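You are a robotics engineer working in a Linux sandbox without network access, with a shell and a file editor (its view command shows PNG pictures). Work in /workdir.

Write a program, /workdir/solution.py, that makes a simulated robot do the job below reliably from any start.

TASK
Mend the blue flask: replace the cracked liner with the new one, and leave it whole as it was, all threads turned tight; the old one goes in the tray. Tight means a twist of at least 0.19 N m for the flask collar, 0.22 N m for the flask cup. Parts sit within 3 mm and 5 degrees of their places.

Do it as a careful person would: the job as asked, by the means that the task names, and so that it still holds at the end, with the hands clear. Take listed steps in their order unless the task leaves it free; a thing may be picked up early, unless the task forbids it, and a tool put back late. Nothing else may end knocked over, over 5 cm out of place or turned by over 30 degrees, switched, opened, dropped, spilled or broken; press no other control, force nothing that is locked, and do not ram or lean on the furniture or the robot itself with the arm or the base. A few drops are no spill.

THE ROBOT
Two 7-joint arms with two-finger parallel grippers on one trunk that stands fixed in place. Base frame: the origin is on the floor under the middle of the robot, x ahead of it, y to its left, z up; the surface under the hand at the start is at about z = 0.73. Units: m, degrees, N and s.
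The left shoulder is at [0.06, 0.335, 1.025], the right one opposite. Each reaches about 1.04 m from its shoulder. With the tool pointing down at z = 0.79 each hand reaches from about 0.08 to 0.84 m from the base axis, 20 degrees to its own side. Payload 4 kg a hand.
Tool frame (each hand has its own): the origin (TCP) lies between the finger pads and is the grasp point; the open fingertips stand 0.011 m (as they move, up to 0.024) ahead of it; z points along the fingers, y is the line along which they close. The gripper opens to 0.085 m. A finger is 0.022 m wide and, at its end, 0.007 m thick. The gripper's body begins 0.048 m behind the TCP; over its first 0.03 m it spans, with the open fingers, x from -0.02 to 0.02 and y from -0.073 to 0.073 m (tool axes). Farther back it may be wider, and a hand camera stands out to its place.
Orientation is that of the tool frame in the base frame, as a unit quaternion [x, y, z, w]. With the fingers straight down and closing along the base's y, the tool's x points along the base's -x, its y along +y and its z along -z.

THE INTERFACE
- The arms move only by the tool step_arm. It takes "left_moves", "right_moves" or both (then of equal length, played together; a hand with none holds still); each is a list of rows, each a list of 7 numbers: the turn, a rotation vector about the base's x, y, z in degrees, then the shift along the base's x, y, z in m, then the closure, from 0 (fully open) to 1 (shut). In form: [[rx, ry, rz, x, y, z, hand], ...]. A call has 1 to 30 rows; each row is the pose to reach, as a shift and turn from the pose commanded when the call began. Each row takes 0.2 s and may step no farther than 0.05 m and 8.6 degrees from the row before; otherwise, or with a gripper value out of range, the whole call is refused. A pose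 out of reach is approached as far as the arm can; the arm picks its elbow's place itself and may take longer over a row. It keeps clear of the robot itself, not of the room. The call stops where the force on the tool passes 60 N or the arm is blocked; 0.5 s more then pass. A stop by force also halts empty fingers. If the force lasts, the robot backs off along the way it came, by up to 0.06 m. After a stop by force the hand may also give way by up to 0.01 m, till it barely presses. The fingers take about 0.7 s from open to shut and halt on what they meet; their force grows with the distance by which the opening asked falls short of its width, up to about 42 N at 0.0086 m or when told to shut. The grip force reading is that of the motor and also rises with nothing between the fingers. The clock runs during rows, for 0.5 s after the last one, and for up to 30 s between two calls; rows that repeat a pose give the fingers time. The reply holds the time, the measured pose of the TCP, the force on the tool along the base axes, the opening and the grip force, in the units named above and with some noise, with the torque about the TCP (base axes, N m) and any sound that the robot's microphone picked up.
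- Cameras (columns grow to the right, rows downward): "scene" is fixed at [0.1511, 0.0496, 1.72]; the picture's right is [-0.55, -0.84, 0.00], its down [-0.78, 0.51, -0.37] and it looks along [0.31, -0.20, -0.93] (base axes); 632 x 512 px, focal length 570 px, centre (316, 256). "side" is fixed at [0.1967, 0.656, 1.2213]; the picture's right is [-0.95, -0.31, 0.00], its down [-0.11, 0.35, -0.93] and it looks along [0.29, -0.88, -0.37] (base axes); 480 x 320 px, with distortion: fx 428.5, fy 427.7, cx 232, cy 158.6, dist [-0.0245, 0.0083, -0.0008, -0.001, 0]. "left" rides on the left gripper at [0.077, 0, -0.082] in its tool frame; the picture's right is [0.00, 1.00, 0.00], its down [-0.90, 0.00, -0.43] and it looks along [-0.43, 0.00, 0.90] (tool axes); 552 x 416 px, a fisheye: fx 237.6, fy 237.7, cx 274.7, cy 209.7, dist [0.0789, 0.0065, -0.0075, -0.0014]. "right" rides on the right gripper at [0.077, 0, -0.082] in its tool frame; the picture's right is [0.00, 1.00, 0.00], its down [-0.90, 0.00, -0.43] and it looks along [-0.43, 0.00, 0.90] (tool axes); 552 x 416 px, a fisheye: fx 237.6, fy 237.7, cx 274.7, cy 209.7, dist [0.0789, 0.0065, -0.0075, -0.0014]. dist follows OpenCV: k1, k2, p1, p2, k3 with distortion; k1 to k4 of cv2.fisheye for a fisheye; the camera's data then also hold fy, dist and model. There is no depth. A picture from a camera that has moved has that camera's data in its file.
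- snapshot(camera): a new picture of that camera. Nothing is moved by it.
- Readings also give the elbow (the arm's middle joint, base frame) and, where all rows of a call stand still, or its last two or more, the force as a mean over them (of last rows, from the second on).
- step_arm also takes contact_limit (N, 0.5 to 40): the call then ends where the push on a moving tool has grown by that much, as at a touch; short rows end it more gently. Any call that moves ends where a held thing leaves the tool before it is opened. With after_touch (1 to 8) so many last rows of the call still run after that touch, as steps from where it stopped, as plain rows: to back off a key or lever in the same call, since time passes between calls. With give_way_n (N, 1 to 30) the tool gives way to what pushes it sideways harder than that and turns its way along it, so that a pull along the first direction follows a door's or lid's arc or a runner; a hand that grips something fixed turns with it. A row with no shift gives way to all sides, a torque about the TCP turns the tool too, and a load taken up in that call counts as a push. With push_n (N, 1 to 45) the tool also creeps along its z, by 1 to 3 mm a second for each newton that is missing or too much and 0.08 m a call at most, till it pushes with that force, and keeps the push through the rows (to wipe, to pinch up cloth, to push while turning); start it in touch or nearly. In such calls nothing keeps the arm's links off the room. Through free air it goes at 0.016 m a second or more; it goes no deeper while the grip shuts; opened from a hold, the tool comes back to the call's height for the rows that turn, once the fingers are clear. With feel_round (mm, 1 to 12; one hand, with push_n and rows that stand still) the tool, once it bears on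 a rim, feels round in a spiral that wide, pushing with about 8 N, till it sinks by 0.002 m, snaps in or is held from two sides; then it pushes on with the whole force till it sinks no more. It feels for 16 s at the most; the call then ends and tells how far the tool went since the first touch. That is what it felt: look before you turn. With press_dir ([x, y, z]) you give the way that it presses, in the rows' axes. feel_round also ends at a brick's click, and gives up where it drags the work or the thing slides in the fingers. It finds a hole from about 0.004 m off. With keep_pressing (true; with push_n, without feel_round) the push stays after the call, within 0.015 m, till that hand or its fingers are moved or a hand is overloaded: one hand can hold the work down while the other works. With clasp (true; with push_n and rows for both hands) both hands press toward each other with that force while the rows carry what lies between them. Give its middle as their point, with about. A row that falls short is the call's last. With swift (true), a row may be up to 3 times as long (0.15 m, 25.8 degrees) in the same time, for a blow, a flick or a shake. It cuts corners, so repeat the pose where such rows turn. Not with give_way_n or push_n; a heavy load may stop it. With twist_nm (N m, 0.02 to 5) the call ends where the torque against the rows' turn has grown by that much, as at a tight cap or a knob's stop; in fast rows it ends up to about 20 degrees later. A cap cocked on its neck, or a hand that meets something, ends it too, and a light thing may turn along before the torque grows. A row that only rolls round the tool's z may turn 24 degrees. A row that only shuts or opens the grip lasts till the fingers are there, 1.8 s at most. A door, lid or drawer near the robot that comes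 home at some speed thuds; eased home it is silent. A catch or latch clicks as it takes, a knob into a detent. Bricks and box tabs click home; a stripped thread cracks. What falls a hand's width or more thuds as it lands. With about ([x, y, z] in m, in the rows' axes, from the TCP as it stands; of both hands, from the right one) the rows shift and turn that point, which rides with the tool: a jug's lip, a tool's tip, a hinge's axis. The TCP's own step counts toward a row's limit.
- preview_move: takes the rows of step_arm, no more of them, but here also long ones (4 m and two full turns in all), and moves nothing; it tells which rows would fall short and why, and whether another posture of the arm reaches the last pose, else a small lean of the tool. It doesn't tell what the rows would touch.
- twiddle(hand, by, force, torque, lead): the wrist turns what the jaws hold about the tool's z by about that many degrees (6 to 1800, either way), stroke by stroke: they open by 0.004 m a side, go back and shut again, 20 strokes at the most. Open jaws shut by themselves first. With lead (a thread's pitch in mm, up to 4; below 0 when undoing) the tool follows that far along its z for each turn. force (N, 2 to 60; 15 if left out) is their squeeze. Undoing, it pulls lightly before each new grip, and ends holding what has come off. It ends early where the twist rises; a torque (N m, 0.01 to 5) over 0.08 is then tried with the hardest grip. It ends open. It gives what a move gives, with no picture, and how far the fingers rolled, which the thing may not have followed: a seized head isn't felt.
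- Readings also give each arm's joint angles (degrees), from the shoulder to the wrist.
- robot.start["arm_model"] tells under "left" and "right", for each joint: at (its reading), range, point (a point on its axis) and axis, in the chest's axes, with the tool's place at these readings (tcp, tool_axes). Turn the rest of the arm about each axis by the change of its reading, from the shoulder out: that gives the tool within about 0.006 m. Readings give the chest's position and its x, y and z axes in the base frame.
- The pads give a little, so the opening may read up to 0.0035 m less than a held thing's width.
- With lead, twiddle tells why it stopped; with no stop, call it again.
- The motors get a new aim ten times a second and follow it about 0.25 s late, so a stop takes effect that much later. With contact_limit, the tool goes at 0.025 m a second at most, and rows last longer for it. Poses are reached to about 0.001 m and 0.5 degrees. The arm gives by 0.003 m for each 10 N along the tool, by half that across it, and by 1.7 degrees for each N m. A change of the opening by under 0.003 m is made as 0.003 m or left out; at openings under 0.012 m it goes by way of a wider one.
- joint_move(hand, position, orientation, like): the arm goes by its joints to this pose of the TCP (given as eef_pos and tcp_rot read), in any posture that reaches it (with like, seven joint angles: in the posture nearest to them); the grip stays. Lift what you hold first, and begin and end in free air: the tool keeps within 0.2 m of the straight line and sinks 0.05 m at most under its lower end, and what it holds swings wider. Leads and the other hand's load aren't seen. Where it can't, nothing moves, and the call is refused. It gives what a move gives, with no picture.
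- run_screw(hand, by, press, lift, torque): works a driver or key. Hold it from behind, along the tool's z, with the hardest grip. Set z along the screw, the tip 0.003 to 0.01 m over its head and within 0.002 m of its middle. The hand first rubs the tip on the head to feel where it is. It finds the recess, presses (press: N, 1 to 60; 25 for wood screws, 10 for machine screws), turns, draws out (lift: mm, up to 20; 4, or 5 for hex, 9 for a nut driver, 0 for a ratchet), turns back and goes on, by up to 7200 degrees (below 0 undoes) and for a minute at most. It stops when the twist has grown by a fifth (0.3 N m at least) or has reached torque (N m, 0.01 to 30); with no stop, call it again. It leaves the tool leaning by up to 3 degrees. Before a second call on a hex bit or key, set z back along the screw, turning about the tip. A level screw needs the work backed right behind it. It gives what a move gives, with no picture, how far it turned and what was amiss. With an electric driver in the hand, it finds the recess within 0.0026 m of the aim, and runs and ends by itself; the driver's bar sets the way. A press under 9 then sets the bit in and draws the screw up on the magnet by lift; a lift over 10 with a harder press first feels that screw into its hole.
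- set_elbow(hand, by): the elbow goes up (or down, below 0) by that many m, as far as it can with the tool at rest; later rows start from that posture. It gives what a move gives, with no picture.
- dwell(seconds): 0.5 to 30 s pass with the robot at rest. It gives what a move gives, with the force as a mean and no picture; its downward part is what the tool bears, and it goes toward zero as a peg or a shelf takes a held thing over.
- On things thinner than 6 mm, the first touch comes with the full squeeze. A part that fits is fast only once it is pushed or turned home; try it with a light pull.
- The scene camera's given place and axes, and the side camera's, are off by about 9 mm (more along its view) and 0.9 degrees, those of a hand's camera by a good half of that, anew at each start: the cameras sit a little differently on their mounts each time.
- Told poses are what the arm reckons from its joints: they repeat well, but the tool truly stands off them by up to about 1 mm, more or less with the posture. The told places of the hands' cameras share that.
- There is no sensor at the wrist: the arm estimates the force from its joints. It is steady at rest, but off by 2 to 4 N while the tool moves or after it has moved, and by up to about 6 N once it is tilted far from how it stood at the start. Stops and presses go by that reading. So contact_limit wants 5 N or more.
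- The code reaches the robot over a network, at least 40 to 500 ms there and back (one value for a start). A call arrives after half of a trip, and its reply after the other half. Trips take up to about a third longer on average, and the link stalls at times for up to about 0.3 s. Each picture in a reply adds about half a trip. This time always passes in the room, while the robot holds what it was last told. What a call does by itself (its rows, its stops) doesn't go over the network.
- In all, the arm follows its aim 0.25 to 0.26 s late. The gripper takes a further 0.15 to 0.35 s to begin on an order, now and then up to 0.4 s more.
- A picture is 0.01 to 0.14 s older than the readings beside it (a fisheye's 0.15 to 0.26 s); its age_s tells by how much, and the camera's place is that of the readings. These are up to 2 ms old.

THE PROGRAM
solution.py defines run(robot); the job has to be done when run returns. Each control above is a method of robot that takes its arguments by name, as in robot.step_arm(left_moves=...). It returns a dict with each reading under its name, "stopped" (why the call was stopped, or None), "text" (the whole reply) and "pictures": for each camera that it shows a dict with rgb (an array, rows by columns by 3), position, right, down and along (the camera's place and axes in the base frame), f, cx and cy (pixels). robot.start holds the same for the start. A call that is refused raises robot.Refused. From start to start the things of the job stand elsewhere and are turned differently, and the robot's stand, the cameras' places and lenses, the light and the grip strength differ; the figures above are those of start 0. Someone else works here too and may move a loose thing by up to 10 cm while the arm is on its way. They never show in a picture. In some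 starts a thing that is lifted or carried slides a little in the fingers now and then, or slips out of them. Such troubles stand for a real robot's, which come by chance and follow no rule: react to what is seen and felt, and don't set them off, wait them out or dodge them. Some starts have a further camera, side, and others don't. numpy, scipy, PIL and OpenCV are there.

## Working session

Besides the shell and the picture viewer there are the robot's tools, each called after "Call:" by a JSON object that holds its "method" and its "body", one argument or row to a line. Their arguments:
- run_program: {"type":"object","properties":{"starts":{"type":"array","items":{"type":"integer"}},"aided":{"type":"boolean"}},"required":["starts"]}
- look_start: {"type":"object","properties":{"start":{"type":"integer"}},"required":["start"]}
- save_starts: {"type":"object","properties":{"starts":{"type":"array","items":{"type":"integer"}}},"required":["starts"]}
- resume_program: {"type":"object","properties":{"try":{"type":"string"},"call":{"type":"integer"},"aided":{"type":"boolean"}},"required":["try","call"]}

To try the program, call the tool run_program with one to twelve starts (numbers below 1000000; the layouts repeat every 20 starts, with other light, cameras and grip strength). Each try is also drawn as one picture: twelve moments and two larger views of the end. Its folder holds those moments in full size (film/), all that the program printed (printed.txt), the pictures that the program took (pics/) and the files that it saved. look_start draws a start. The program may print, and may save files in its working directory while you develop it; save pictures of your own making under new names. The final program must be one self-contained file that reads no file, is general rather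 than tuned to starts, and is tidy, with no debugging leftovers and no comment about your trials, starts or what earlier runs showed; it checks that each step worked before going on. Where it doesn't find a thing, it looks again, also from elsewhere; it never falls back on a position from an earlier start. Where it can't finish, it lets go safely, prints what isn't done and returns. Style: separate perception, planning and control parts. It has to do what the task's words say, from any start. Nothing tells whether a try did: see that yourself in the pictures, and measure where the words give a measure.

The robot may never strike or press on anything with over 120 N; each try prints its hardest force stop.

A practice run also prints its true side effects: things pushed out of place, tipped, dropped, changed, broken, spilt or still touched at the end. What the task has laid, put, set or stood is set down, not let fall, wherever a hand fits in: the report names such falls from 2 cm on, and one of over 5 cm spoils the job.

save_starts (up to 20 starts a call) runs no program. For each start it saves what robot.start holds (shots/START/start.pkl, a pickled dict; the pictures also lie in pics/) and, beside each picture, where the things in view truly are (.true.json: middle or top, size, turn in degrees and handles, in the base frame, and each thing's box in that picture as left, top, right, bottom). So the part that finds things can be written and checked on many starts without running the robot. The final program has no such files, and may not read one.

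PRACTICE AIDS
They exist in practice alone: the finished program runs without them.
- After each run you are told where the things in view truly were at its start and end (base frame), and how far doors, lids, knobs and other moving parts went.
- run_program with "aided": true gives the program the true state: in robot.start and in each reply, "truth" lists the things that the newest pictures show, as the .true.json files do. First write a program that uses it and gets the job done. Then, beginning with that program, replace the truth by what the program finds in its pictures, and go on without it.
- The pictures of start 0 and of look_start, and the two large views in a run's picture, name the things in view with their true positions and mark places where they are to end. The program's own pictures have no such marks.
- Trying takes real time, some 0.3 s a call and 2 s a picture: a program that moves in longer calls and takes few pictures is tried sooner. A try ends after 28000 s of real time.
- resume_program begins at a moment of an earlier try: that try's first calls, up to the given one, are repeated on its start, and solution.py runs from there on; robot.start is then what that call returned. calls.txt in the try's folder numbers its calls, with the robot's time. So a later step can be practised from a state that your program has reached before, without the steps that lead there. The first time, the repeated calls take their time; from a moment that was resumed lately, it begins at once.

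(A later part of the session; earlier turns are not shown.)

```bash
cd /workdir; cat src/d_plan.py src/e_control.py; cat dev/s2.py dev/hook.py
```

```text
# ======================================================================================
# Planning
# ======================================================================================

TRAVEL_HEIGHT = 0.27        # of an empty hand over the table
STANDOFF = 0.125            # of the holding hand from the flask's axis, before it closes in
WORK_REACH = 0.615          # of the flask from the right shoulder


@dataclass(frozen=True)
class Arm:
    """Reach and orientations of one arm; side is 1 for the left and -1 for the right."""
    side: int

    @property
    def shoulder(self):
        return np.array([0.06, 0.335 * self.side, 1.025])

    def spread(self, xy):
        return np.linalg.norm(np.asarray(xy)[..., :2] - self.shoulder[:2], axis=-1)

    def bearing(self, xy):
        return np.degrees(np.arctan2(xy[1] - self.shoulder[1], xy[0] - self.shoulder[0]))

    def down(self, xy, roll, lean=0.0):
        """Fingers down; at roll 0 the wrist is in the middle of its range and a lean points the fingers outward."""
        return rotation((self.bearing(xy) + roll) * UP) @ np.diag([1.0, -1.0, -1.0]) @ rotation([0, lean, 0])

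    def roll(self, xy, orientation):
        return wrap(np.degrees(np.arctan2(orientation[0, 1], -orientation[1, 1])) - self.bearing(xy))

    def elbow_and_wrist(self, position, orientation):
        """With the elbow at its highest; None where the pose is out of easy reach."""
        upper, fore = 0.4208, 0.3143
        wrist = position - 0.3095 * orientation[:, 2]
        distance = np.linalg.norm(wrist - self.shoulder)
        if not 0.27 < distance < 0.716:
            return None
        line = (wrist - self.shoulder) / distance
        along = (upper ** 2 - fore ** 2 + distance ** 2) / (2 * distance)
        lift = (UP - line * line[2]) / np.sqrt(1 - line[2] ** 2)
        elbow = self.shoulder + along * line + np.sqrt(upper ** 2 - along ** 2) * lift
        return (elbow, wrist) if (wrist - elbow) @ orientation[:, 2] / fore > np.cos(np.radians(110)) else None

    def reaches(self, position, orientation):
        return self.elbow_and_wrist(position, orientation) is not None

    def upright_joints(self, xy, roll):
        return [-self.side * self.bearing(xy), 20, 0, 75, 0, 90, -self.side * roll]

    def rest_pose(self):
        position = np.array([0.40, 0.02 + 0.28 * self.side, 1.10])
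        return position, self.down(position, 0)

    def survey_poses(self):
        """Poses from which the table is seen from many sides, heights and slants."""
        for x, y, z, roll, lean in ((0.42, 0.17, 1.08, 60, (-18, -10)), (0.53, 0.16, 1.12, -25, (0, 0)),
                                    (0.52, 0.20, 1.05, -20, (-24, 0)), (0.46, 0.15, 1.06, -110, (0, 0)),
                                    (0.42, 0.20, 1.08, -40, (0, -24))):
            position = np.array([x, 0.04 + self.side * y, z])
            slant = rotation([self.side * lean[0], lean[1], 0])
            yield position, slant @ self.down(position, -self.side * roll)


LEFT, RIGHT = Arm(1), Arm(-1)
SIDEWAYS_JOINTS = [0, 50, 0, 110, 90, -90, 0]


def sideways(azimuth):
    """Fingers nearly level and pointing along an azimuth, with the camera on top."""
    return rotation(azimuth * UP) @ rotation([0, 3, 0]) @ np.array([[0.0, 0, 1], [0, -1, 0], [1, 0, 0]])


def hand_balls(position, orientation, gap):
    """Gripper, camera and wrist as balls (x, y, z, radius) in the base frame."""
    balls = [(0, 0, -0.09, 0.04), (-0.033, 0, -0.092, 0.022), (0.077, 0, -0.107, 0.025)]
    balls += [(0, 0, -back, 0.047) for back in (0.15, 0.20, 0.25)]
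    for side in (-1, 1):
        balls += [(0.006, side * (gap / 2 + 0.005), 0.014, 0.007), (-0.006, side * (gap / 2 + 0.005), 0.014, 0.007),
                  (0, side * (gap / 2 + 0.006), -0.008, 0.012), (0, side * (gap / 2 + 0.014), -0.038, 0.019),
                  (0, side * 0.035, -0.065, 0.024), (0.03, side * 0.025, -0.152, 0.032), (0, side * 0.04, -0.31, 0.05)]
    balls = np.array(balls)
    return np.column_stack([position + balls[:, :3] @ orientation.T, balls[:, 3]])


def open_gap(shape):
    return min(shape.width + 0.024, FULL_GAP)


def grip_position(shape, foot, orientation):
    """Where the tool's centre goes to grip an upright part; a leaning hand pivots about the fingertips."""
    slant = np.hypot(*orientation[:2, 2])
    return foot + (shape.grip_height - 0.0155 + 0.005 * slant) * UP - 0.0155 * orientation[:, 2]


def beyond(first, second):
    """Signed distance from a solid, given how far a point lies beyond it in two directions at right angles."""
    return np.hypot(np.maximum(first, 0), np.maximum(second, 0)) + np.minimum(np.maximum(first, second), 0)


@dataclass
class Hold:
    """How the left hand holds the flask: from which side, where, and how high it carries it there."""
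    azimuth: float
    spot: np.ndarray
    lift: float


@dataclass
class Scene:
    """What is known of the table: the flask, the parts that stand loose, the tray and the left hand's hold."""
    surroundings: Surroundings
    tray: Tray
    flask: Pose
    fitted: list
    loose: dict
    hold: Hold = None

    @property
    def table(self):
        return self.surroundings.table

    def without(self, part):
        return replace(self, loose={other: pose for other, pose in self.loose.items() if other != part})

    def having(self, part, xy):
        return replace(self, loose={**self.loose, part: Pose(at(xy, self.table), UP)})

    def hold_pose(self, xy, azimuth, back=0.0):
        return at(xy - back * heading(azimuth), self.table + CASING.grip_height), sideways(azimuth)

    def clearance(self, balls, flask=True):
        """The least distance of each set of balls from the things on the table."""
        points = balls[..., :3]
        distance = np.minimum(self.surroundings.distance(points),
                              beyond(self.tray.outside(points[..., :2]), points[..., 2] - self.table - TRAY_SIZE[2]))
        posts = [(pose.xy, part.radius, pose.foot[2] + part.height) for part, pose in self.loose.items()]
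        if flask:
            posts += [(self.flask.xy, part.radius, self.table + part.seat + part.height)
                      for part in (CASING, *self.fitted)]
        if self.hold:
            holder = hand_balls(*self.hold_pose(self.flask.xy, self.hold.azimuth), CASING.width)
            posts += [(ball[:2], ball[3], ball[2] + ball[3]) for ball in holder]
        for xy, radius, top in posts:
            distance = np.minimum(distance, beyond(np.linalg.norm(points[..., :2] - xy, axis=-1) - radius,
                                                   points[..., 2] - top))
        return (distance - balls[..., 3]).min(-1)


def best_grip(scene, arm, part, foot, lean, margin=0.006):
    """The freest orientation for gripping or releasing a part that stands at foot, with its cost; None if none."""
    scene, choices = scene.without(part), []
    for roll in range(-120, 121, 15):
        orientation = arm.down(foot, roll, lean)
        position = grip_position(part, foot, orientation)
        if arm.reaches(position, orientation) and arm.reaches(at(position, scene.table + TRAVEL_HEIGHT), orientation):
            choices.append((roll, orientation, hand_balls(position, orientation, open_gap(part))))
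    if not choices:
        return None
    room = scene.clearance(np.array([balls for _, _, balls in choices]))
    costs = 10 * np.maximum(0.025 - room, 0) + [0.0003 * abs(roll) for roll, _, _ in choices]
    best = np.where(room > margin, costs, np.inf).argmin()
    return (costs[best], choices[best][1]) if room[best] > margin else None


def plan_grip(scene, arm, part, foot):
    """Cost, orientation and lean for picking a part up; only a liner may be taken with a leaning hand."""
    for lean in (0, 12, 24) if part in (NEW_LINER, OLD_LINER) else (0,):
        grip = best_grip(scene, arm, part, foot, lean)
        if grip:
            return grip[0] + 0.01 * lean, grip[1], lean
    return None


def plan_route(scene, arm, part, start, goal, height):
    """Waypoints and the lowest foot height, from height on, at which a held part gets from start to goal."""
    scene, ring = scene.without(part), heading(np.arange(0, 360, 30)).T
    levels = ((0, 0), (0, part.radius), (part.grip_height - 0.024, part.width / 2 + 0.012),
              (part.grip_height + 0.025, part.width / 2 + 0.035), (part.grip_height + 0.08, 0.10))
    body = np.concatenate([np.column_stack([radius * ring, np.full((len(ring), 2), (z, 0))]) for z, radius in levels])
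    vias = (start + goal) / 2 + Grid(0.04, (-0.2, -0.2), (0.21, 0.21)).xy.reshape(-1, 2)
    vias = vias[(arm.spread(vias) > 0.3) & (arm.spread(vias) < max(arm.spread(start), arm.spread(goal), 0.58))]
    vias = vias[np.argsort(np.linalg.norm(vias - start, axis=1) + np.linalg.norm(vias - goal, axis=1))]

    def room(a, b, z):
        line = np.linspace(a, b, int(np.linalg.norm(b - a) / 0.012) + 2)
        if z < scene.table + 0.02 and scene.surroundings.bare_radius(line).min() < 0.01:
            return -1.0
        return scene.clearance(body + np.column_stack([line, np.full((len(line), 2), (z, 0))])[:, None]).min()

    for z in height + np.array([0.0, 0.02, 0.04]):
        needed = min(0.012, room(start, start, z) - 0.002, room(goal, goal, z) - 0.002)
        if needed < -0.012:
            continue
        if room(start, goal, z) > needed:
            return [goal], z
        for via in vias:
            if room(start, via, z) > needed and room(via, goal, z) > needed:
                return [via, goal], z
    return None


def spots_for(scene, part, near):
    """Places on bare wood where the right hand can stand a part and fetch it again, with costs, best first."""
    scene = scene.without(part)
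    xy = scene.surroundings.grid.xy[::2, ::2].reshape(-1, 2)
    spread, bare, from_tray = RIGHT.spread(xy), scene.surroundings.bare_radius(xy), scene.tray.outside(xy)
    usable = (bare > part.radius + 0.015) & (from_tray > part.radius + 0.015) & (spread > 0.3) & (spread < 0.64)
    usable &= xy[:, 1] > -0.34
    cost = (np.linalg.norm(xy - near, axis=1) + 4 * np.maximum(0.075 - bare, 0) + 3 * np.maximum(0.06 - from_tray, 0)
            + 2 * np.maximum(abs(spread - 0.46) - 0.10, 0) + 2 * np.maximum(-0.25 - xy[:, 1], 0))
    others = [(scene.flask.xy, 0.14)] + [(pose.xy, 0.13 if max(other.height, part.height) > 0.1 else 0.10)
                                         for other, pose in scene.loose.items()]
    for place, berth in others:
        distance = np.linalg.norm(xy - place, axis=1)
        usable &= distance > berth - 0.03
        cost += 6 * np.maximum(berth - distance, 0)
    for index in np.flatnonzero(usable)[np.argsort(cost[usable])]:
        grip = best_grip(scene, RIGHT, part, at(xy[index], scene.table), 0, margin=0.012)
        if grip:
            yield cost[index] + grip[0], xy[index]


def spot_in_tray(scene, lean=0):
    """The place on the tray's middle line, as near its centre as may be, where the old liner can be stood."""
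    for along in (0, 0.02, -0.02, 0.04, -0.04, 0.06, -0.06):
        foot = at(scene.tray.xy + along * heading(scene.tray.yaw), scene.table + TRAY_FLOOR)
        if best_grip(scene, RIGHT, OLD_LINER, foot, lean, margin=0.015):
            return foot
    return None


def hold_fits(scene, hold, margin):
    """Whether the left hand can take the flask and bring it to the work spot, and the right hand turn above it."""
    start = scene.flask.xy
    poses = [scene.hold_pose(start, hold.azimuth, back) for back in (STANDOFF, STANDOFF / 2, 0)]
    if not all(LEFT.reaches(*pose) for pose in (poses[0], poses[2], scene.hold_pose(hold.spot, hold.azimuth))):
        return False
    balls = [hand_balls(*pose, FULL_GAP) for pose in poses]
    balls.append(hand_balls(*scene.hold_pose(hold.spot, hold.azimuth), FULL_GAP))
    above = at(hold.spot, scene.table + COLLAR.seat + COLLAR.grip_height)
    balls += [hand_balls(above, RIGHT.down(above, roll), FULL_GAP) for roll in range(-120, 121, 30)]
    if scene.clearance(np.array(balls), flask=False).min() < margin:
        return False
    if not hold.lift:
        return True
    rim = np.column_stack([CASING.radius * heading(np.arange(0, 360, 30)).T, np.zeros((12, 2))])
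    carried = [np.vstack([hand_balls(*scene.hold_pose(xy, hold.azimuth), FULL_GAP), rim + (*xy, scene.table, 0),
                          rim + (*xy, scene.table + 0.1, 0)]) + (0, 0, hold.lift, 0)
               for xy in np.linspace(start, hold.spot, 20)]
    room = scene.clearance(np.array(carried), flask=False)
    return room.min() > min(margin, 0.01, room[0] - 0.002)


def possible_holds(scene, margin):
    """Ways to hold the flask at the few nearest spots that suit both hands, whatever the new liner's place."""
    scene, start = scene.without(NEW_LINER), scene.flask.xy
    xy = scene.surroundings.grid.xy[::2, ::2].reshape(-1, 2)
    xy = xy[(abs(RIGHT.spread(xy) - 0.48) < WORK_REACH - 0.50) & (scene.surroundings.bare_radius(xy) > 0.06)
            & (scene.tray.outside(xy) > 0.045) & (np.linalg.norm(xy - start, axis=1) > 0.02)]
    spots = list(xy[np.argsort(np.linalg.norm(xy - start, axis=1))])
    if 0.33 < RIGHT.spread(start) < WORK_REACH:
        spots.insert(0, start)
    taken = []
    for spot in spots[:120]:
        if len(taken) == 3 or any(np.linalg.norm(spot - other) < 0.06 for other in taken):
            continue
        holds = []
        for azimuth in range(-95, -44, 10):
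            ways = (Hold(azimuth, spot, lift) for lift in ((0.0,) if spot is start else (0.008, 0.045)))
            holds += [next((hold for hold in ways if hold_fits(scene, hold, margin)), None)]
        if any(holds):
            taken.append(spot)
            yield from filter(None, holds)


def plan_liner_move(scene, hold, margin):
    """Cost, arm and place for getting the new liner out of the hold's way and into the right hand's reach."""
    foot = scene.loose[NEW_LINER].foot
    working = replace(scene, hold=hold, flask=Pose(at(hold.spot, scene.table), UP))
    grip = plan_grip(working, RIGHT, NEW_LINER, foot)
    if grip and RIGHT.spread(foot) < 0.68 and hold_fits(scene, hold, margin + 0.005):
        return grip[0], None, foot[:2]
    grips = {arm: plan_grip(scene, arm, NEW_LINER, foot) for arm in (LEFT, RIGHT)}
    arms = sorted((arm for arm in grips if grips[arm]), key=lambda arm: grips[arm][0])
    for cost, xy in islice(spots_for(working, NEW_LINER, (foot[:2] + hold.spot) / 2), 60):
        if np.linalg.norm(xy - scene.flask.xy) < 0.11 or not hold_fits(scene.having(NEW_LINER, xy), hold, margin + 0.005):
            continue
        for arm in arms:
            if best_grip(scene, arm, NEW_LINER, at(xy, scene.table), grips[arm][2]):
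                route = plan_route(scene, arm, NEW_LINER, foot[:2], xy, scene.table + 0.008)
                if route:
                    return 0.1 + cost + grips[arm][0] + 5 * (route[1] - scene.table), arm, xy
    return None


def plan_work(scene):
    """The cheapest hold, with the arm that first moves the new liner (None if it stays) and the liner's place."""
    scene = replace(scene, hold=None)
    for margin in (0.012, 0.004):
        plans = []
        for hold in possible_holds(scene, margin):
            cost, arm, place = 0.0, None, None
            working = replace(scene, hold=hold, flask=Pose(at(hold.spot, scene.table), UP))
            if NEW_LINER in scene.loose:
                move = plan_liner_move(scene, hold, margin)
                if move is None:
                    continue
                cost, arm, place = move
                working = working.having(NEW_LINER, place)
            if OLD_LINER in scene.fitted:
                if spot_in_tray(working) is None:
                    cost += 0.5
                for part in scene.fitted[:0:-1]:
                    parking, xy = next(spots_for(working, part, hold.spot), (2.0, hold.spot))
                    cost, working = cost + 0.5 * parking, working.having(part, xy)
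            cost += (0.25 + 2 * hold.lift + np.linalg.norm(hold.spot - scene.flask.xy)) * (hold.lift > 0)
            plans.append((cost + 0.002 * abs(hold.azimuth + 75), hold, arm, place))
        if plans:
            say('plan', margin, len(plans), min(plan[0] for plan in plans))
            return min(plans, key=lambda plan: plan[0])[1:]
    return None


# ======================================================================================
# Control: the two hands
# ======================================================================================

class Trouble(Exception):
    """A step did not work."""


class Rig:
    """The robot with its newest readings."""

    def __init__(self, robot):
        self.robot, self.readings = robot, dict(robot.start)
        self.left, self.right = Hand(self, "left"), Hand(self, "right")

    def call(self, name, **arguments):
        try:
            reply = getattr(self.robot, name)(**arguments)
        except self.robot.Refused as refusal:
            raise Trouble(f"{name} was refused: {refusal}") from refusal
        self.readings.update(reply)
        return reply

    def move(self, goals, step=0.035, settle=False, **options):
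        """Takes hands along straight lines to {hand: (position, orientation)}; tells whether it was stopped."""
        legs = {hand: hand.leg(*goal) for hand, goal in goals.items()}
        count = int(max(1, *(np.ceil(max(np.linalg.norm(shift) / step, (abs(spin) + np.linalg.norm(tilt)) / 8))
                             for shift, spin, tilt in legs.values())))
        shares, done = [*np.arange(1, count + 1) / count] + [1.0] * settle, 0.0
        for first in range(0, len(shares), 20):
            batch, rows = shares[first:first + 20], {}
            for hand, (shift, spin, tilt) in legs.items():
                turns = [Rotation.from_rotvec(share * spin * UP, degrees=True)
                         * Rotation.from_rotvec(share * tilt, degrees=True) for share in (done, *batch)]
                rows[hand.name + "_moves"] = [
                    [*(turn * turns[0].inv()).as_rotvec(degrees=True), *(shift * (share - done)), hand.closure]
                    for share, turn in zip(batch, turns[1:])]
            if self.call("step_arm", **{key: np.array(r).tolist() for key, r in rows.items()}, **options)["stopped"]:
                return True
            done = batch[-1]
        return False


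class Hand:
    """One arm with its gripper and camera."""

    def __init__(self, rig, name):
        self.rig, self.name, self.arm = rig, name, LEFT if name == "left" else RIGHT
        self.camera, self.closure = Camera(), 0.0

    def reading(self, key):
        return np.array(self.rig.readings[f"{self.name}_{key}"], float)

    @property
    def position(self):
        return self.reading("eef_pos")

    @property
    def orientation(self):
        return Rotation.from_quat(self.reading("tcp_rot")).as_matrix()

    @property
    def gap(self):
        return float(self.reading("finger_gap"))

    def look(self):
        return View(self.rig.call("snapshot", camera=self.name)["pictures"][self.name], self.camera, self.gap)

    def leg(self, position, orientation):
        """Shift, turn about the vertical and remaining tilt to a pose; the wrist goes the way round that is open."""
        now, spin = self.orientation, 0.0
        if max(now[2, 2], orientation[2, 2]) < -0.7:
            wrist = -self.arm.side * self.reading("joint angles")[6]
            roll = wrist + wrap(self.arm.roll(self.position, now) - wrist)
            spin = (self.arm.roll(position, orientation) + self.arm.bearing(position)
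                    - roll - self.arm.bearing(self.position))
        tilt = Rotation.from_matrix(rotation(-spin * UP) @ orientation @ now.T).as_rotvec(degrees=True)
        return position - self.position, spin, tilt

    def change_posture(self, position, orientation, joints):
        self.rig.call("joint_move", hand=self.name, position=[float(v) for v in position],
                      orientation=Rotation.from_matrix(orientation).as_quat().tolist(),
                      like=[float(v) for v in joints])
def run(robot):
    rig = Rig(robot); hands = (rig.left, rig.right)
    for hand in hands:
        p = hand.position + 0.02 * UP; roll = -hand.arm.side * 100
        hand.change_posture(p, hand.arm.down(p, roll), hand.arm.upright_joints(p, roll))
    for poses in zip(*(hand.arm.survey_poses() for hand in hands)):
        rig.move(dict(zip(hands, poses)), settle=True)
        for hand in hands: hand.look()


# ---- development only: logs every call and reply
import json as _json
class _Spy:
    def __init__(s, r):
        s._r = r; s.start = r.start; s.Refused = r.Refused; s._f = open('calls.jsonl', 'w'); s._n = 0
        s._log('start', {}, r.start)
    def _plain(s, v):
        if isinstance(v, dict): return {k: s._plain(x) for k, x in v.items() if k not in ('rgb', 'box')}
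        if isinstance(v, (list, tuple)): return [s._plain(x) for x in v]
        if isinstance(v, np.ndarray): return v.tolist()
        if isinstance(v, np.generic): return v.item()
        return v
    def _log(s, name, k, r):
        import sys
        stack = []; f = sys._getframe(2)
        while f and f.f_code.co_name != 'run': stack.append(f.f_code.co_name); f = f.f_back
        s._f.write(_json.dumps({'n': s._n, 'call': name, 'stack': stack[::-1], 'args': s._plain(k), 'reply': s._plain(r)}) + '\n'); s._f.flush()
    def say(s, *a):
        s._f.write(_json.dumps({'n': s._n, 'call': 'say', 'text': ' '.join(str(v) for v in a)}) + '\n'); s._f.flush()
    def __getattr__(s, name):
        f = getattr(s._r, name)
        def call(**k):
            s._n += 1
            try: r = f(**k)
            except s._r.Refused as e:
                s.say('REFUSED', name, e); raise
            s._log(name, k, r); return r
        return call
_run = run
def run(robot):
    global say
    np.set_printoptions(precision=4, suppress=True, linewidth=200)
    spy = _Spy(robot); say = spy.say
    _run(spy)
```

```bash
cd /workdir; cat dev/lib.py dev/rec.py dev/t4.py dev/t6.py dev/t3.py; cat dev/xlib.py; cat dev/log.txt | tail -30
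```

```text
import sys,glob,time; sys.path.insert(0,'/workdir/dev')
from rec import *
for _f in sorted(glob.glob('/workdir/src/*.py')): exec(compile(open(_f).read(),_f,'exec'))
say=print
np.set_printoptions(suppress=True,precision=2,linewidth=220)
def views_of(L,cams=None):
    cams=cams or {'left':Camera(),'right':Camera()}; V=[]; gap={}
    for c in L:
        if c['call']=='say': continue
        for h in cams:
            gap[h]=c['reply'].get(h+'_finger_gap',gap.get(h))
            p=(c['reply'].get('pictures') or {}).get(h)
            if p and 'rgb' in p:
                v=View(p,cams[h],gap[h]); v.hand=h; v.call=c; V.append(v)
    return V,cams
def save(im,name='a.png'): Image.fromarray(np.clip(im,0,255).astype(np.uint8)).save('/workdir/tmp/'+name)
def tile(ims,cols):
    ims=list(ims)+[ims[0]*0]*(-len(ims)%cols)
    return np.vstack([np.hstack(ims[i:i+cols]) for i in range(0,len(ims),cols)])
import pickle
def survey(d):
    L=load_run(d); cal=pickle.load(open('/workdir/tmp/cal.pkl','rb'))[d]; C={h:Camera() for h in cal}
    for h in C: C[h].mount,C[h].wood=cal[h]
    return L,views_of(L,C)[0],truths(L)
def draw(v,shape,pose,im=None,col=(255,0,0)):
    im=v.picture['rgb'].copy() if im is None else im
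    P,_=contour(shape,pose,v.origin); u=v.project(P); ok=v.read(v.clear,u)>0.5
    for a in u[ok].round().astype(int): im[a[1],a[0]]=col
    return im
import json,glob,os,numpy as np
from PIL import Image
def load_run(d,rgb=True):
    """list of calls; pictures get rgb"""
    L=[json.loads(l) for l in open(d+'/calls.jsonl')]
    files=sorted(glob.glob(d+'/pics/*.png'),key=lambda f:int(os.path.basename(f).split('_')[0]))
    first={os.path.basename(f)[4:-4]:f for f in files if os.path.basename(f).startswith('000_')}
    rest=[f for f in files if not os.path.basename(f).startswith('000_')]
    k=0
    for c in L:
        if c['call']=='say': continue
        for cam,p in (c['reply'].get('pictures') or {}).items():
            if c['call']=='start': f=first.get(cam)
            else:
                f=rest[k] if k<len(rest) else None; k+=1
                if f: assert f.endswith(cam+'.png'),(f,cam)
            p['file']=f
            for key in ('position','right','down','along','dist'):
                if key in p: p[key]=np.array(p[key])
            if rgb and f: p['rgb']=np.array(Image.open(f).convert('RGB'))
    return L
def truths(L):
    T={}
    for c in L:
        if c['call']=='say': continue
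        for t in c['reply'].get('truth') or []:
            if 'centre' in t: T[t['name']]=t
    return T
exec(open('/workdir/dev/lib.py').read())
for d in sorted(glob.glob('/workdir/runs/01[23]*')):
    L,V,T=survey(d); out=[]
    for sh,n in((flask_shape([OLD_LINER,COLLAR,STOPPER,CUP]),"flask casing"),(NEW_LINER,"new liner")):
        t0=time.time(); log=[]; say=lambda *a:log.append(a)
        p=find(sh,V,0.7305); out+=[sh.name,None if p is None else (p.xy-T[n]['centre'][:2])*1000,log[0][2],[x[:2] for x in np.array([y[:2] for y in log[0][3]]).tolist()],'%.1fs'%(time.time()-t0)]
    print(d[-3:],*out)
exec(open('/workdir/dev/lib.py').read())
SC=pickle.load(open('/workdir/tmp/scenes.pkl','rb'))
def scene_of(k):
    d,txy,tyaw,f,n=SC[k]; S=Surroundings.__new__(Surroundings); S.__dict__.update(d); S.grid=Grid(0.01)
    return Scene(S,Tray(txy,tyaw),Pose(at(f,S.table),UP),[OLD_LINER,COLLAR,STOPPER,CUP],{NEW_LINER:Pose(at(n,S.table),UP)})
def px(xy): return (int((0.66-xy[1])*300),int((0.92-xy[0])*300))
def show(sc,plan):
    S=sc.surroundings
    im=np.dstack([np.clip(S.heights,0,1)*500+(S.heights>0)*60,(S.bare_reach>0)*70.,(sc.tray.outside(S.grid.xy)<0)*155.])
    im=np.ascontiguousarray(cv2.resize(im[::-1,::-1],None,fx=3,fy=3,interpolation=cv2.INTER_NEAREST).clip(0,255).astype(np.uint8))
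    cv2.circle(im,px(sc.flask.xy),10,(90,90,255),1); n=sc.loose[NEW_LINER].xy; cv2.circle(im,px(n),7,(255,255,255),1)
    if not plan: return im,'NONE'
    hold,arm,place=plan; txt=f'az {hold.azimuth} lift {hold.lift} arm {arm and arm.side}'
    if arm:
        w,z=plan_route(sc,arm,NEW_LINER,n,place,sc.table+0.008); txt+=f' z {z-sc.table:.3f} lean {plan_grip(sc,arm,NEW_LINER,at(n,sc.table))[2]}'
        for a,b in zip([n]+w,w): cv2.line(im,px(a),px(b),(255,255,255))
    w=replace(sc,hold=hold,flask=Pose(at(hold.spot,sc.table),UP)).having(NEW_LINER,place)
    for b in hand_balls(*w.hold_pose(hold.spot,hold.azimuth),0.065): cv2.circle(im,px(b),int(b[3]*300),(160,160,160),1)
    cv2.circle(im,px(hold.spot),10,(90,90,255),-1); cv2.circle(im,px(place),7,(255,255,255),-1)
    for part,col in((CUP,(255,230,150)),(STOPPER,(255,0,0)),(COLLAR,(0,0,0))):
        c,xy=next(spots_for(w,part,hold.spot),(None,None))
        if c is None: txt+=' NOPARK'; continue
        w=replace(w,fitted=w.fitted[:-1]); r=plan_route(w,RIGHT,part,hold.spot,xy,w.table+flask_shape(w.fitted).height+0.012)
        w=w.having(part,xy); cv2.circle(im,px(xy),int(part.radius*300),col,-1); txt+=f' {part.name} {c:.2f} {r and (len(r[0]),round(r[1],3))}'
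    w=replace(w,fitted=[]); t=spot_in_tray(w)
    if t is None: txt+=' NOTRAY'
    else:
        cv2.circle(im,px(t),7,(200,140,0),-1); r=plan_route(w,RIGHT,OLD_LINER,hold.spot,t[:2],w.table+0.162); txt+=f' old {r and (len(r[0]),round(r[1],3))}'; w=w.having(OLD_LINER,t[:2])
    g=plan_grip(w,RIGHT,NEW_LINER,at(place,w.table)); r=plan_route(w,RIGHT,NEW_LINER,place,hold.spot,w.table+0.162)
    txt+=f' new lean {g and g[2]} {r and (len(r[0]),round(r[1],3))} R {RIGHT.spread(place):.3f}'
    return im,txt.replace('np.float64','')
if __name__=='__main__':
    ims=[]; say=lambda *a:None
    for k in range(20):
        sc=scene_of(k); t0=time.time(); plan=plan_work(sc); t=time.time()-t0
        im,txt=show(sc,plan); print(k,'%.1fs'%t,txt); cv2.putText(im,str(k),(180,232),0,0.6,(0,255,255),2); ims.append(im)
    save(tile(ims,5))
exec(open('/workdir/dev/t2.py').read().split("if __name__")[0])
def top(v,c,z,R=0.036,n=240,rings=()):
    g=np.linspace(R,-R,n); X,Y=np.meshgrid(g,g,indexing='ij')
    im=v.read(v.picture['rgb'],v.project(np.dstack([c[0]+X,c[1]+Y,X*0+z]))).astype(float); im=np.ascontiguousarray((255*(im/255)**0.7).astype(np.uint8))
    for r in rings:
        for a in range(0,360,30): cv2.circle(im,tuple(np.round((n-1)/2*(1+heading(a)*r/R)).astype(int).tolist()),1,(255,0,0),-1)
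    return im
def tcp(v): return v.told_origin-(CAMERA_IN_TOOL@CAMERA_AXES_IN_TOOL.T)@v.told_axes
c=np.array([0.4162,0.1043]); ims=[]
ims.append(top(old('006','154_right'),(0.551,0.118),0.9045,rings=(0.0165,0.0135)))
v=old('006','160_right'); ims.append(top(v,tcp(v),tcp(v)[2]-0.0055,rings=(0.0165,0.0135)))
ims.append(top(old('006','132_right'),c,0.9125,rings=(0.0165,0.0135)))
v=old('006','140_right'); ims.append(top(v,tcp(v),tcp(v)[2]-0.0055,rings=(0.0165,0.0135)))
ims.append(top(old('006','151_right'),c,0.8805,rings=(0.024,0.0263)))
ims.append(top(old('006','129_right'),(0.52,-0.02),0.7675,rings=(0.0175,0.0203)))
ims.append(top(old('004','052_right'),c,0.9285,rings=(0.019,)))
ims.append(top(old('004','045_right'),(0.30,-0.05),0.8105,rings=(0.025,0.028)))
cal=pickle.load(open('/workdir/tmp/cal.pkl','rb'))
for d in ('110','113','115','118'):
    d=f'/workdir/runs/013_start{d}'; L=load_run(d); T=truths(L); CC={h:Camera() for h in db}
    for h in CC: CC[h].mount,CC[h].wood=cal[d][h]
    V,_=views_of(L,CC); n=T['new liner']['centre']
    V=[v for v in V if v.read(v.clear,v.project(at(n,0.904)[None]))[0]>0.5]
    V.sort(key=lambda v:np.linalg.norm(v.origin[:2]-n[:2]))
    ims+=[top(v,n,0.9045,rings=(0.0165,0.0135)) for v in (V*2)[:8]]
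save(tile(ims,8))
import numpy as np, cv2, pickle, json
from scipy.spatial.transform import Rotation as Rot
np.set_printoptions(precision=4, suppress=True, linewidth=200)
def down(yaw):
    return Rot.from_euler('z', yaw, degrees=True).as_matrix() @ np.diag([-1.,1,-1])
def side(az, pitch):
    a,p=np.radians([az,pitch])
    z=np.array([np.cos(a)*np.cos(p),np.sin(a)*np.cos(p),-np.sin(p)])
    x=np.array([np.cos(a)*np.sin(p),np.sin(a)*np.sin(p),np.cos(p)])
    return np.column_stack([x,np.cross(z,x),z])
_f=open('log.txt','w')
def print(*a):
    _f.write(' '.join(str(v) for v in a)+'\n'); _f.flush()
class X:
    def __init__(s, robot, grips=None):
        s.r=robot; s.last=robot.start; s.g=grips or {'left':0.,'right':0.}; s.n=0; s.log=[]
    def pos(s,h): return np.array(s.last[h+'_eef_pos'])
    def rot(s,h): return Rot.from_quat(s.last[h+'_tcp_rot']).as_matrix()
    def note(s,r,tag,h=None,full=False):
        if h+'_eef_pos' in r if h else True:
            s.last=r
        if full: print('##',tag,r['text']); return r
        hs=[h] if h else ['left','right']
        extra=[l for l in r['text'].split('\n') if not l.startswith(('left_','right_','chest','time_s','left joints','right joints','stopped'))]
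        for h in hs:
            R=s.rot(h)
            print(f"{r['time_s']:.1f} {tag} {h[0]} p={r[h+'_eef_pos']} yaw={np.degrees(np.arctan2(-R[1,0],-R[0,0])):.1f} F={r[h+'_wrist_force']} T={r[h+'_ft_torque']} gap={r[h+'_finger_gap']} gf={r[h+'_gripper_force']} stop={str(r['stopped'])[:110]}", extra or '')
        return r
    def rows(s,h,rows,tag='rows',**k):
        s.g[h]=rows[-1][6]
        return s.note(s.r.step_arm(**{h+'_moves':[[float(v) for v in q] for q in rows]},**k),tag,h)
    def go(s,h,p=None,R=None,g=None,step=0.035,astep=7,tag='go',**k):
        g=s.g[h] if g is None else g
        d=np.zeros(3) if p is None else np.array(p)-s.pos(h)
        w=np.zeros(3) if R is None else Rot.from_matrix(R@s.rot(h).T).as_rotvec(degrees=True)
        return s.rel(h,d,w,g,step,astep,tag,**k)
    def rel(s,h,d=(0,0,0),w=(0,0,0),g=None,step=0.035,astep=7,tag='rel',**k):
        g=s.g[h] if g is None else g
        d=np.array(d,float); w=np.array(w,float)
        n=int(max(1,np.ceil(np.linalg.norm(d)/step),np.ceil(np.linalg.norm(w)/astep)))
        done=0
        while done<n:
            m=min(30,n-done)
            r=s.rows(h,[[*(w*i/n),*(d*i/n),g] for i in range(1,m+1)],tag,**k)
            done+=m
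            if r['stopped']: break
        return r
    def grip(s,h,g): return s.rows(h,[[0]*6+[g]],'grip')
    def snap(s,*cams,truth=False):
        for c in cams:
            r=s.r.snapshot(camera=c)
        if truth: s.truth(r) if truth is True else s.truth(r,truth)
        return r
    def truth(s,r,keys=('flask','liner')):
        for t in r.get('truth',[]):
            if any(k in t['name'] for k in keys): print('    T',*[v for k,v in t.items() if k!='box'])
    def thing(s,name,r=None):
        for t in (r or s.r.start)['truth']:
            if t['name']==name and 'centre' in t: return t
class Kin:
    def __init__(s,m,chest):
        s.at=np.array(m['at']); s.pt=np.array(m['point'])+chest; s.ax=np.array(m['axis']); s.ax/=np.linalg.norm(s.ax,axis=1)[:,None]
        s.tcp=np.array(m['tcp'])+chest; s.R=np.array(m['tool_axes']).T; s.rng=np.array(m['range'])
    def fk(s,q):
        Rs=Rot.from_rotvec(s.ax*np.radians(np.array(q)-s.at)[:,None]).as_matrix()
        R=np.eye(3); t=np.zeros(3); pts=[]
        for Ri,p in zip(Rs,s.pt):
            pts.append(R@p+t); t=R@(p-Ri@p)+t; R=R@Ri
        return R@s.tcp+t,R@s.R,np.array(pts)
    def ik(s,p,R,swivel,q0,sgn):
        from scipy.optimize import least_squares
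        S=s.pt[1]; W=np.array(p)-0.3095*R[:,2]; d=np.linalg.norm(W-S); u=(W-S)/d
        a=(0.4208**2-0.3143**2+d*d)/(2*d); h=np.sqrt(max(0.4208**2-a*a,0))
        up=np.array([0,0,1.])-u*u[2]; up/=np.linalg.norm(up); out=np.cross(up,u)*sgn
        E=S+a*u+h*(np.cos(np.radians(swivel))*up+np.sin(np.radians(swivel))*out)
        def res(q):
            P,Q,pts=s.fk(q)
            return np.r_[P-p,0.3*Rot.from_matrix(Q@R.T).as_rotvec(),0.1*(pts[3]-E)]
        r=least_squares(res,q0,bounds=(s.rng[:,0],s.rng[:,1]))
        return r.x,np.linalg.norm(r.fun[:6]),s.fk(r.x)[2]
```

View /workdir/start0/pics/000_scene.png

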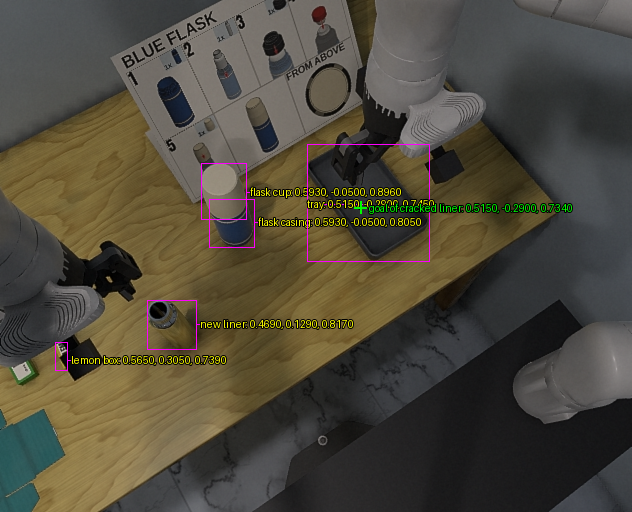

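```bash
cd /workdir; for f in e2 e3 e4 e5 e6 e7 e8 e9 e10; do echo "== $f"; cat dev/$f.py; done; cat dev/t2.py
```

```text
== e2
def run(robot):
    x=X(robot,{'left':1.,'right':0.})
    c=np.array([0.416,0.104])
    x.go('right',[c[0],c[1],1.02],down(-90))
    x.go('right',[c[0],c[1],0.900],down(-90),step=0.015)
    for i in range(6):
        r=x.note(robot.twiddle(hand='right',by=-180,force=30,torque=0.6,lead=-3),'twiddle','right')
        print(r['right_joint angles'])
        x.snap('left',truth=True)
        if r['right_finger_gap']<0.068: break
    x.note(r,'end',full=True)
== e3
def run(robot):
    x=X(robot,{'left':1.,'right':1.})
    c=np.array([0.416,0.104])
    x.go('right',[c[0],c[1],0.925],down(50),step=0.004)
    x.snap('left',truth=True)
    x.go('right',[c[0],c[1],1.0],down(50),step=0.015)
    x.snap('left','right',truth=True)
    x.go('right',[0.30,-0.05,1.0],down(-20))
    x.go('right',[0.30,-0.05,0.80],down(-20))
    x.go('right',[0.30,-0.05,0.76],down(-20),contact_limit=6,step=0.005)
    x.grip('right',0)
    x.go('right',[0.30,-0.05,0.9],down(-20))
    x.snap('right','scene',truth=True)
    x.go('right',[0.30,-0.05,1.0],down(-20))
    x.go('right',[c[0],c[1],1.0],down(-20))
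    x.snap('right','left',truth=True)
    x.go('right',[c[0],c[1],0.95],down(-20))
    x.snap('right',truth=True)
== e4
def run(robot):
    x=X(robot,{'left':1.,'right':0.})
    c=np.array([0.4165,0.1035])
    x.go('right',[c[0],c[1],0.932],down(-20),g=0.3,step=0.01)
    x.grip('right',1)
    for i in range(10):
        x.rel('right',[0,0,0.002]); print('   left F',x.last['left_wrist_force'],x.last['left_eef_pos'])
    x.snap('left',truth=('stop','casing','crack'))
    x.go('right',[c[0],c[1],1.0],down(-20))
    x.snap('right',truth=('stop','casing'))
    x.go('right',[0.43,-0.02,1.0],down(-20))
    x.go('right',[0.43,-0.02,0.785],down(-20))
    x.go('right',[0.43,-0.02,0.755],down(-20),contact_limit=6,step=0.005)
    x.grip('right',0.3)
    x.go('right',[0.43,-0.02,0.85],down(-20),g=0.3)
    x.snap('right',truth=('stop',))
    x.go('right',[0.43,-0.02,1.0],down(-20),g=0)
    x.go('right',[c[0],c[1],1.0],down(-160))
    x.snap('right','left',truth=('collar','crack'))
    x.go('right',[c[0],c[1],0.892],down(-160),step=0.015)
    for k in range(5):
        x.grip('right',1)
        for j in range(2):
            x.rel('right',[0,0,0.001],[0,0,90],astep=10,tag='turn')
        x.rel('right',[0,0,0.003],tag='pull'); print('   left F',x.last['left_wrist_force'],x.last['left_eef_pos'])
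        x.snap('left',truth=('collar','casing'))
        if x.last['right_wrist_force'][2]>-2.0: break
        x.rel('right',[0,0,-0.003],tag='unpull')
        x.grip('right',0.15)
        x.rel('right',w=[0,0,-180],astep=20,tag='back')
== e5
def run(robot):
    x=X(robot,{'left':1.,'right':1.})
    c=np.array([0.4165,0.1035]); D=down(-20)
    x.go('right',[c[0],c[1],0.92],down(20),step=0.004)
    x.snap('left')
    x.go('right',[c[0],c[1],1.0],down(20),step=0.02)
    x.snap('right','left',truth=('collar',))
    x.go('right',[0.52,-0.02,1.0],D)
    x.go('right',[0.52,-0.02,0.775],D)
    x.go('right',[0.52,-0.02,0.745],D,contact_limit=6,step=0.005)
    x.grip('right',0.0)
    x.go('right',[0.52,-0.02,0.85],D)
    x.snap('right',truth=('collar',))
    x.go('right',[0.52,-0.02,1.0],D)
    x.go('right',[c[0],c[1],1.0],D)
    x.snap('right',truth=('crack',))
    x.go('right',[c[0],c[1],0.918],D,g=0.3,step=0.015)
    x.grip('right',0.68)
    x.snap('right','left',truth=('crack',))
    x.go('right',[c[0],c[1],0.94],D,step=0.005)
    x.go('right',[c[0],c[1],1.07],D,step=0.02)
    x.snap('right','left',truth=('crack',))
    x.go('right',[c[0],c[1],1.10],D,step=0.02)
    x.go('right',[0.515,-0.19,1.10],D)
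    x.go('right',[0.515,-0.19,0.935],D)
    x.go('right',[0.515,-0.19,0.905],D,contact_limit=6,step=0.005)
    x.grip('right',0.3)
    x.go('right',[0.515,-0.19,1.0],D)
    x.snap('right',truth=('crack',))
    x.go('right',[c[0],c[1],1.0],D)
    x.snap('right','left',truth=('casing',))
    x.go('right',[0.551,0.118,1.0],D)
    x.snap('right',truth=('new',))
    x.go('right',[0.551,0.118,0.91],D,step=0.015)
    x.grip('right',0.68)
    x.go('right',[0.551,0.118,1.07],D,step=0.02)
    x.go('right',[c[0],c[1],1.07],D,step=0.02)
    x.snap('right','left',truth=('new',))
== e6
def run(robot):
    x=X(robot,{'left':1.,'right':0.68})
    c=np.array([0.4162,0.1043]); D=down(-20)
    x.go('right',[c[0],c[1],1.064],D)
    x.snap('left',truth=('new','casing'))
    x.go('right',[c[0],c[1],1.04],D,contact_limit=6,step=0.003)
    x.go('right',[c[0],c[1],0.905],D,contact_limit=8,step=0.005)
    x.grip('right',0.3)
    x.go('right',[c[0],c[1],1.0],D,g=0.3)
    x.snap('left',truth=('new','casing'))
    x.go('right',[0.52,-0.02,1.0],D,g=0)
    x.go('right',[0.52,-0.02,0.80],D)
    x.go('right',[0.52,-0.02,0.755],D,step=0.01)
    x.grip('right',1)
    x.go('right',[0.52,-0.02,0.96],D)
    x.go('right',[c[0],c[1],0.96],down(20))
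    x.go('right',[c[0],c[1],0.942],down(20),step=0.005)
    x.snap('left',truth=('collar','casing'))
    x.go('right',[c[0],c[1],0.89],down(20),contact_limit=5,step=0.003)
    x.snap('left',truth=('collar','casing'))
    for k in range(4):
        for j in range(2):
            r=x.rel('right',[0,0,0],[0,0,-90],astep=10,tag='turn',push_n=5,twist_nm=0.3)
            if r['stopped']: break
        x.snap('left',truth=('collar',))
        if r['stopped'] or k==3: break
        x.grip('right',0.15)
        x.rel('right',w=[0,0,180],astep=20,tag='back')
        x.grip('right',1)
== e7
def run(robot):
    x=X(robot,{'left':1.,'right':1.})
    x.grip('right',0.15)
    x.go('right',[0.4162,0.1046,0.893],down(0),astep=7)
    x.grip('right',1)
    x.note(robot.dwell(seconds=1),'dwell',full=True)
    for i in range(4):
        x.note(robot.dwell(seconds=0.5),'dwell','right')
    for j in range(30):
        r=x.rel('right',[0,0,0],[0,0,-2],tag='turn')
        print('      left T',r['left_ft_torque'],np.round(Rot.from_matrix(x.rot('left')@side(-90,5).T).as_rotvec(degrees=True),1))
        if j%2==1:
            r=robot.snapshot(camera='left'); print('      ',[(t['name'],t['yaw']) for t in r['truth'] if t['name'] in ('flask collar','flask casing')])
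== e8
def run(robot):
    x=X(robot)
    K={h:Kin(robot.start['arm_model'][h],np.array(robot.start['chest position'])) for h in ('left','right')}
    def el(h): print('     elbow',x.last[h+'_elbow'],x.last[h+'_joint angles'])
    def jm(h,p,R,sw,q0):
        q,e,pts=K[h].ik(np.array(p),R,sw,q0,-1 if h=='right' else 1); print(q,e,pts[3])
        x.note(robot.joint_move(hand=h,position=list(map(float,p)),orientation=list(map(float,Rot.from_matrix(R).as_quat())),like=list(map(float,q))),'jm',h); el(h)
    x.go('left',[0.42,0.42,1.15])
    cam=np.array(robot.start['pictures']['scene']['position'])
    p=np.array([0.30,0.06,1.22]); y=cam-(p-[0,0.12,0]); y/=np.linalg.norm(y); z=np.array([0,1.,0]); z-=y*(y@z); z/=np.linalg.norm(z)
    y=-y
    R=np.column_stack([np.cross(y,z),y,z])
    jm('right',p,R,0,[0,50,0,110,90,-90,0]); x.snap('scene')
    R2=R@Rot.from_euler('z',90,degrees=True).as_matrix()
    x.go('right',p,R2); el('right'); x.snap('scene')
    x.grip('right',0.3); x.snap('scene'); x.grip('right',0.)
    R=side(90,0)
    jm('right',[0.33,0.05,1.05],R,0,[0,50,0,110,90,-90,0])
    for z in (0.98,0.91,0.85):
        x.go('right',[0.30,0.05,z],R); el('right')
    x.go('right',[0.27,0.15,0.85],R); el('right')
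    x.go('right',[0.27,0.25,0.83],R); el('right')
    x.go('right',[0.27,0.25,0.76],R,contact_limit=5,step=0.004); el('right')
    x.snap('side','scene','left')
    x.rel('right',[0,0,0.03])
    x.note(robot.set_elbow(hand='right',by=0.1),'elbow','right'); el('right')
== e9
def run(robot):
    x=X(robot)
    def T(tag):
        r=robot.snapshot(camera='left')
        o={t['name']:(t['centre'],t['tilt']) for t in r['truth'] if t['name'] in ('new liner','flask casing','tray') and 'centre' in t}
        print('   ',tag,o, 'rel', np.round(np.array(o['new liner'][0])-x.pos('left'),4) if 'new liner' in o else None); return o
    o={t['name']:(t['centre'],t['tilt']) for t in robot.start['truth'] if 'centre' in t}
    print('start',{k:v for k,v in o.items() if k in ('new liner','flask casing','tray')})
    x.go('right',[0.35,-0.22,1.15])
    D=down(30)
    for k in range(2):
        for j in range(3):
            c=o['new liner'][0]
            x.go('left',[c[0],c[1],1.0],D,g=0.3)
            o=T('above')
            if 'new liner' not in o or o['new liner'][1]>3: return
            if np.hypot(*(np.array(o['new liner'][0])-c)[:2])<0.003: break
        x.go('left',[c[0],c[1],0.91],D,step=0.015); T('at')
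        x.grip('left',1.0)
        x.rel('left',[0,0,0.04],step=0.01); T('lifted')
        x.rel('left',[0,0,0.06],step=0.02); T('high')
        x.rel('left',[0,0.06,0],[0,0,40],step=0.02); T('carried')
        x.rel('left',[0,-0.06,0],[0,0,-40],step=0.02); T('back')
        x.go('left',[c[0],c[1],0.93],D,step=0.02); T('low')
        x.go('left',[c[0],c[1],0.90],D,contact_limit=5,step=0.005)
        x.grip('left',0.3)
        x.go('left',[c[0],c[1],1.0],D); o=T('left')
        if 'new liner' not in o or o['new liner'][1]>3: return
== e10
def run(robot):
    x=X(robot,{'left':1.,'right':0.68})
    c=np.array([0.4160,0.1046]); D=down(-20)
    def tr(*names):
        r=robot.snapshot(camera='left'); r2=robot.snapshot(camera='right')
        o={t['name']:t for t in r['truth']+r2['truth']}
        print('>>',[(n,o[n]['centre'],o[n]['tilt'],o[n]['yaw']) for n in names if n in o])
    def probe(name,offs,z0,z1,R):
        for o in offs:
            x.go('right',[c[0]+o[0]/1000,c[1]+o[1]/1000,z0],R,step=0.01); x.go('right',[c[0]+o[0]/1000,c[1]+o[1]/1000,z0],R)
            p0=x.pos('right')
            r=x.rel('right',[0,0,z1-z0],contact_limit=6,step=0.002)
            print('>>',name,o,'from',np.round((p0[:2]-c)*1000,1),'to',np.round((x.pos('right')[:2]-c)*1000,1),'z',x.pos('right')[2],bool(r['stopped']),r['right_wrist_force'])
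            if o is offs[-1]: break
            x.go('right',[*x.pos('right')[:2],z0],step=0.01)
    probe('liner',[(0,1.5),(0,-2.5),(0,3.5),(2.5,0),(-3.5,0),(0,-4.5),(0,0)],1.066,1.046,D)
    x.go('right',[c[0],c[1],0.93],D,step=0.01)
    x.go('right',[c[0],c[1],0.905],D,contact_limit=8,step=0.005)
    x.grip('right',0.3)
    x.go('right',[c[0],c[1],1.0],D,g=0.3)
    def fetch(p,z,zz,g=0):
        x.go('right',[*p,1.0],D,g=g); x.go('right',[*p,z+0.04],D); x.go('right',[*p,z],D,step=0.01); x.grip('right',1)
        x.go('right',[*p,zz],D); x.go('right',[*c,zz],D)
    def screw(name,z):
        x.go('right',R=down(-20))
        for k in range(7):
            r=x.rel('right',[0,0,0],[0,0,-150],astep=5,tag='turn',push_n=5,twist_nm=0.25)
            print('>> turn',x.pos('right'),r['right_ft_torque'],r['left_ft_torque'],r['stopped']); tr(name,'flask casing')
            if r['stopped']: break
            x.grip('right',0.05)
            x.rel('right',w=[0,0,150],astep=20,tag='back'); x.go('right',[*c,z],down(-20))
            x.grip('right',1)
        for k in range(3):
            r=x.rel('right',[0,0,0],[0,0,-20],astep=1,tag='turn',twist_nm=0.2)
            print('>> tight',r['right_ft_torque'],r['left_ft_torque'],r['stopped'],r['text'].split('\n')[-1]); tr(name,'flask casing')
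        x.grip('right',0.0); print('>> open',x.last['right_ft_torque'],x.last['left_ft_torque'])
        x.go('right',[*c,1.0],D)
    fetch((0.52,-0.02),0.755,0.96)
    x.go('right',[*c,0.945],D); tr('flask collar')
    probe('collar',[(0,1.5),(0,-2.5),(0,3.5),(2.5,0),(-3.5,0),(0,0)],0.942,0.895,D)
    tr('flask collar')
    screw('flask collar',0.896)
    fetch((0.43,-0.021),0.7645,0.97,0.3)
    x.go('right',[*c,0.952],D); tr('flask stopper','new liner')
    probe('stopper',[(0,1.5),(0,-2.5),(0,3.5),(2.5,0),(-3.5,0),(0,0)],0.951,0.925,D)
    x.grip('right',0.3); x.go('right',[*c,1.0],D); tr('flask stopper','new liner')
    fetch((0.30,-0.049),0.776,0.99)
    x.go('right',[*c,0.93],D,step=0.01); tr('flask cup')
    probe('cup',[(0,1.5),(0,-2.5),(0,3.5),(2.5,0),(0,0)],0.933,0.900,D)
    tr('flask cup')
    screw('flask cup',0.905)
exec(open('/workdir/dev/lib.py').read())
import pickle,geo
db=pickle.load(open('/workdir/tmp/cal.pkl','rb'))['/workdir/runs/013_start9']
C={h:Camera() for h in db}
for h in db: C[h].mount,C[h].wood=db[h]
def old(run,name,gap=0.085):
    p=geo.load(f'/workdir/runs/{run}_start9/pics/{name}.png'); v=View(p,C[name.split('_')[1]],gap); return v
def unwrap(v,c,z0,z1,sc=5000):
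    d=v.origin[:2]-c; D=np.linalg.norm(d); d/=D; n=np.array([-d[1],d[0]])
    r,z=np.meshgrid(np.arange(-0.04,0.04,1/sc),np.arange(z1,z0,-1/sc))
    ca=abs(r)/D; sa=np.sqrt(1-ca*ca)
    P=np.dstack([c+(abs(r)*ca)[...,None]*d+(r*sa)[...,None]*n,z+0.7305])
    im=v.read(v.picture['rgb'],v.project(P)).astype(float); im=np.ascontiguousarray((255*(im/255)**0.7).astype(np.uint8))
    for x in range(-40,40,5): 
        for zz in range(int(z0*1000),int(z1*1000),5): cv2.circle(im,(int((x/1000+0.04)*sc),int((z1-zz/1000)*sc)),1 if (x%10 or zz%10) else 2,(255,0,0) if x else (0,255,0),-1)
    for zz in range(int(z0*1000),int(z1*1000),10): cv2.putText(im,str(zz),(0,int((z1-zz/1000)*sc)+4),0,0.4,(255,255,0))
    return im
if __name__=='__main__':
    c=np.array([0.4162,0.1043])
    save(np.hstack([unwrap(old('002','006_left'),np.array([0.416,0.104]),0.09,0.22),unwrap(old('004','036_left'),c,0.09,0.22),unwrap(old('006','122_left'),c,0.09,0.22),unwrap(old('006','141_left'),c,0.09,0.22),unwrap(old('002','006_left'),np.array([0.551,0.118]),0.09,0.22)]))
```

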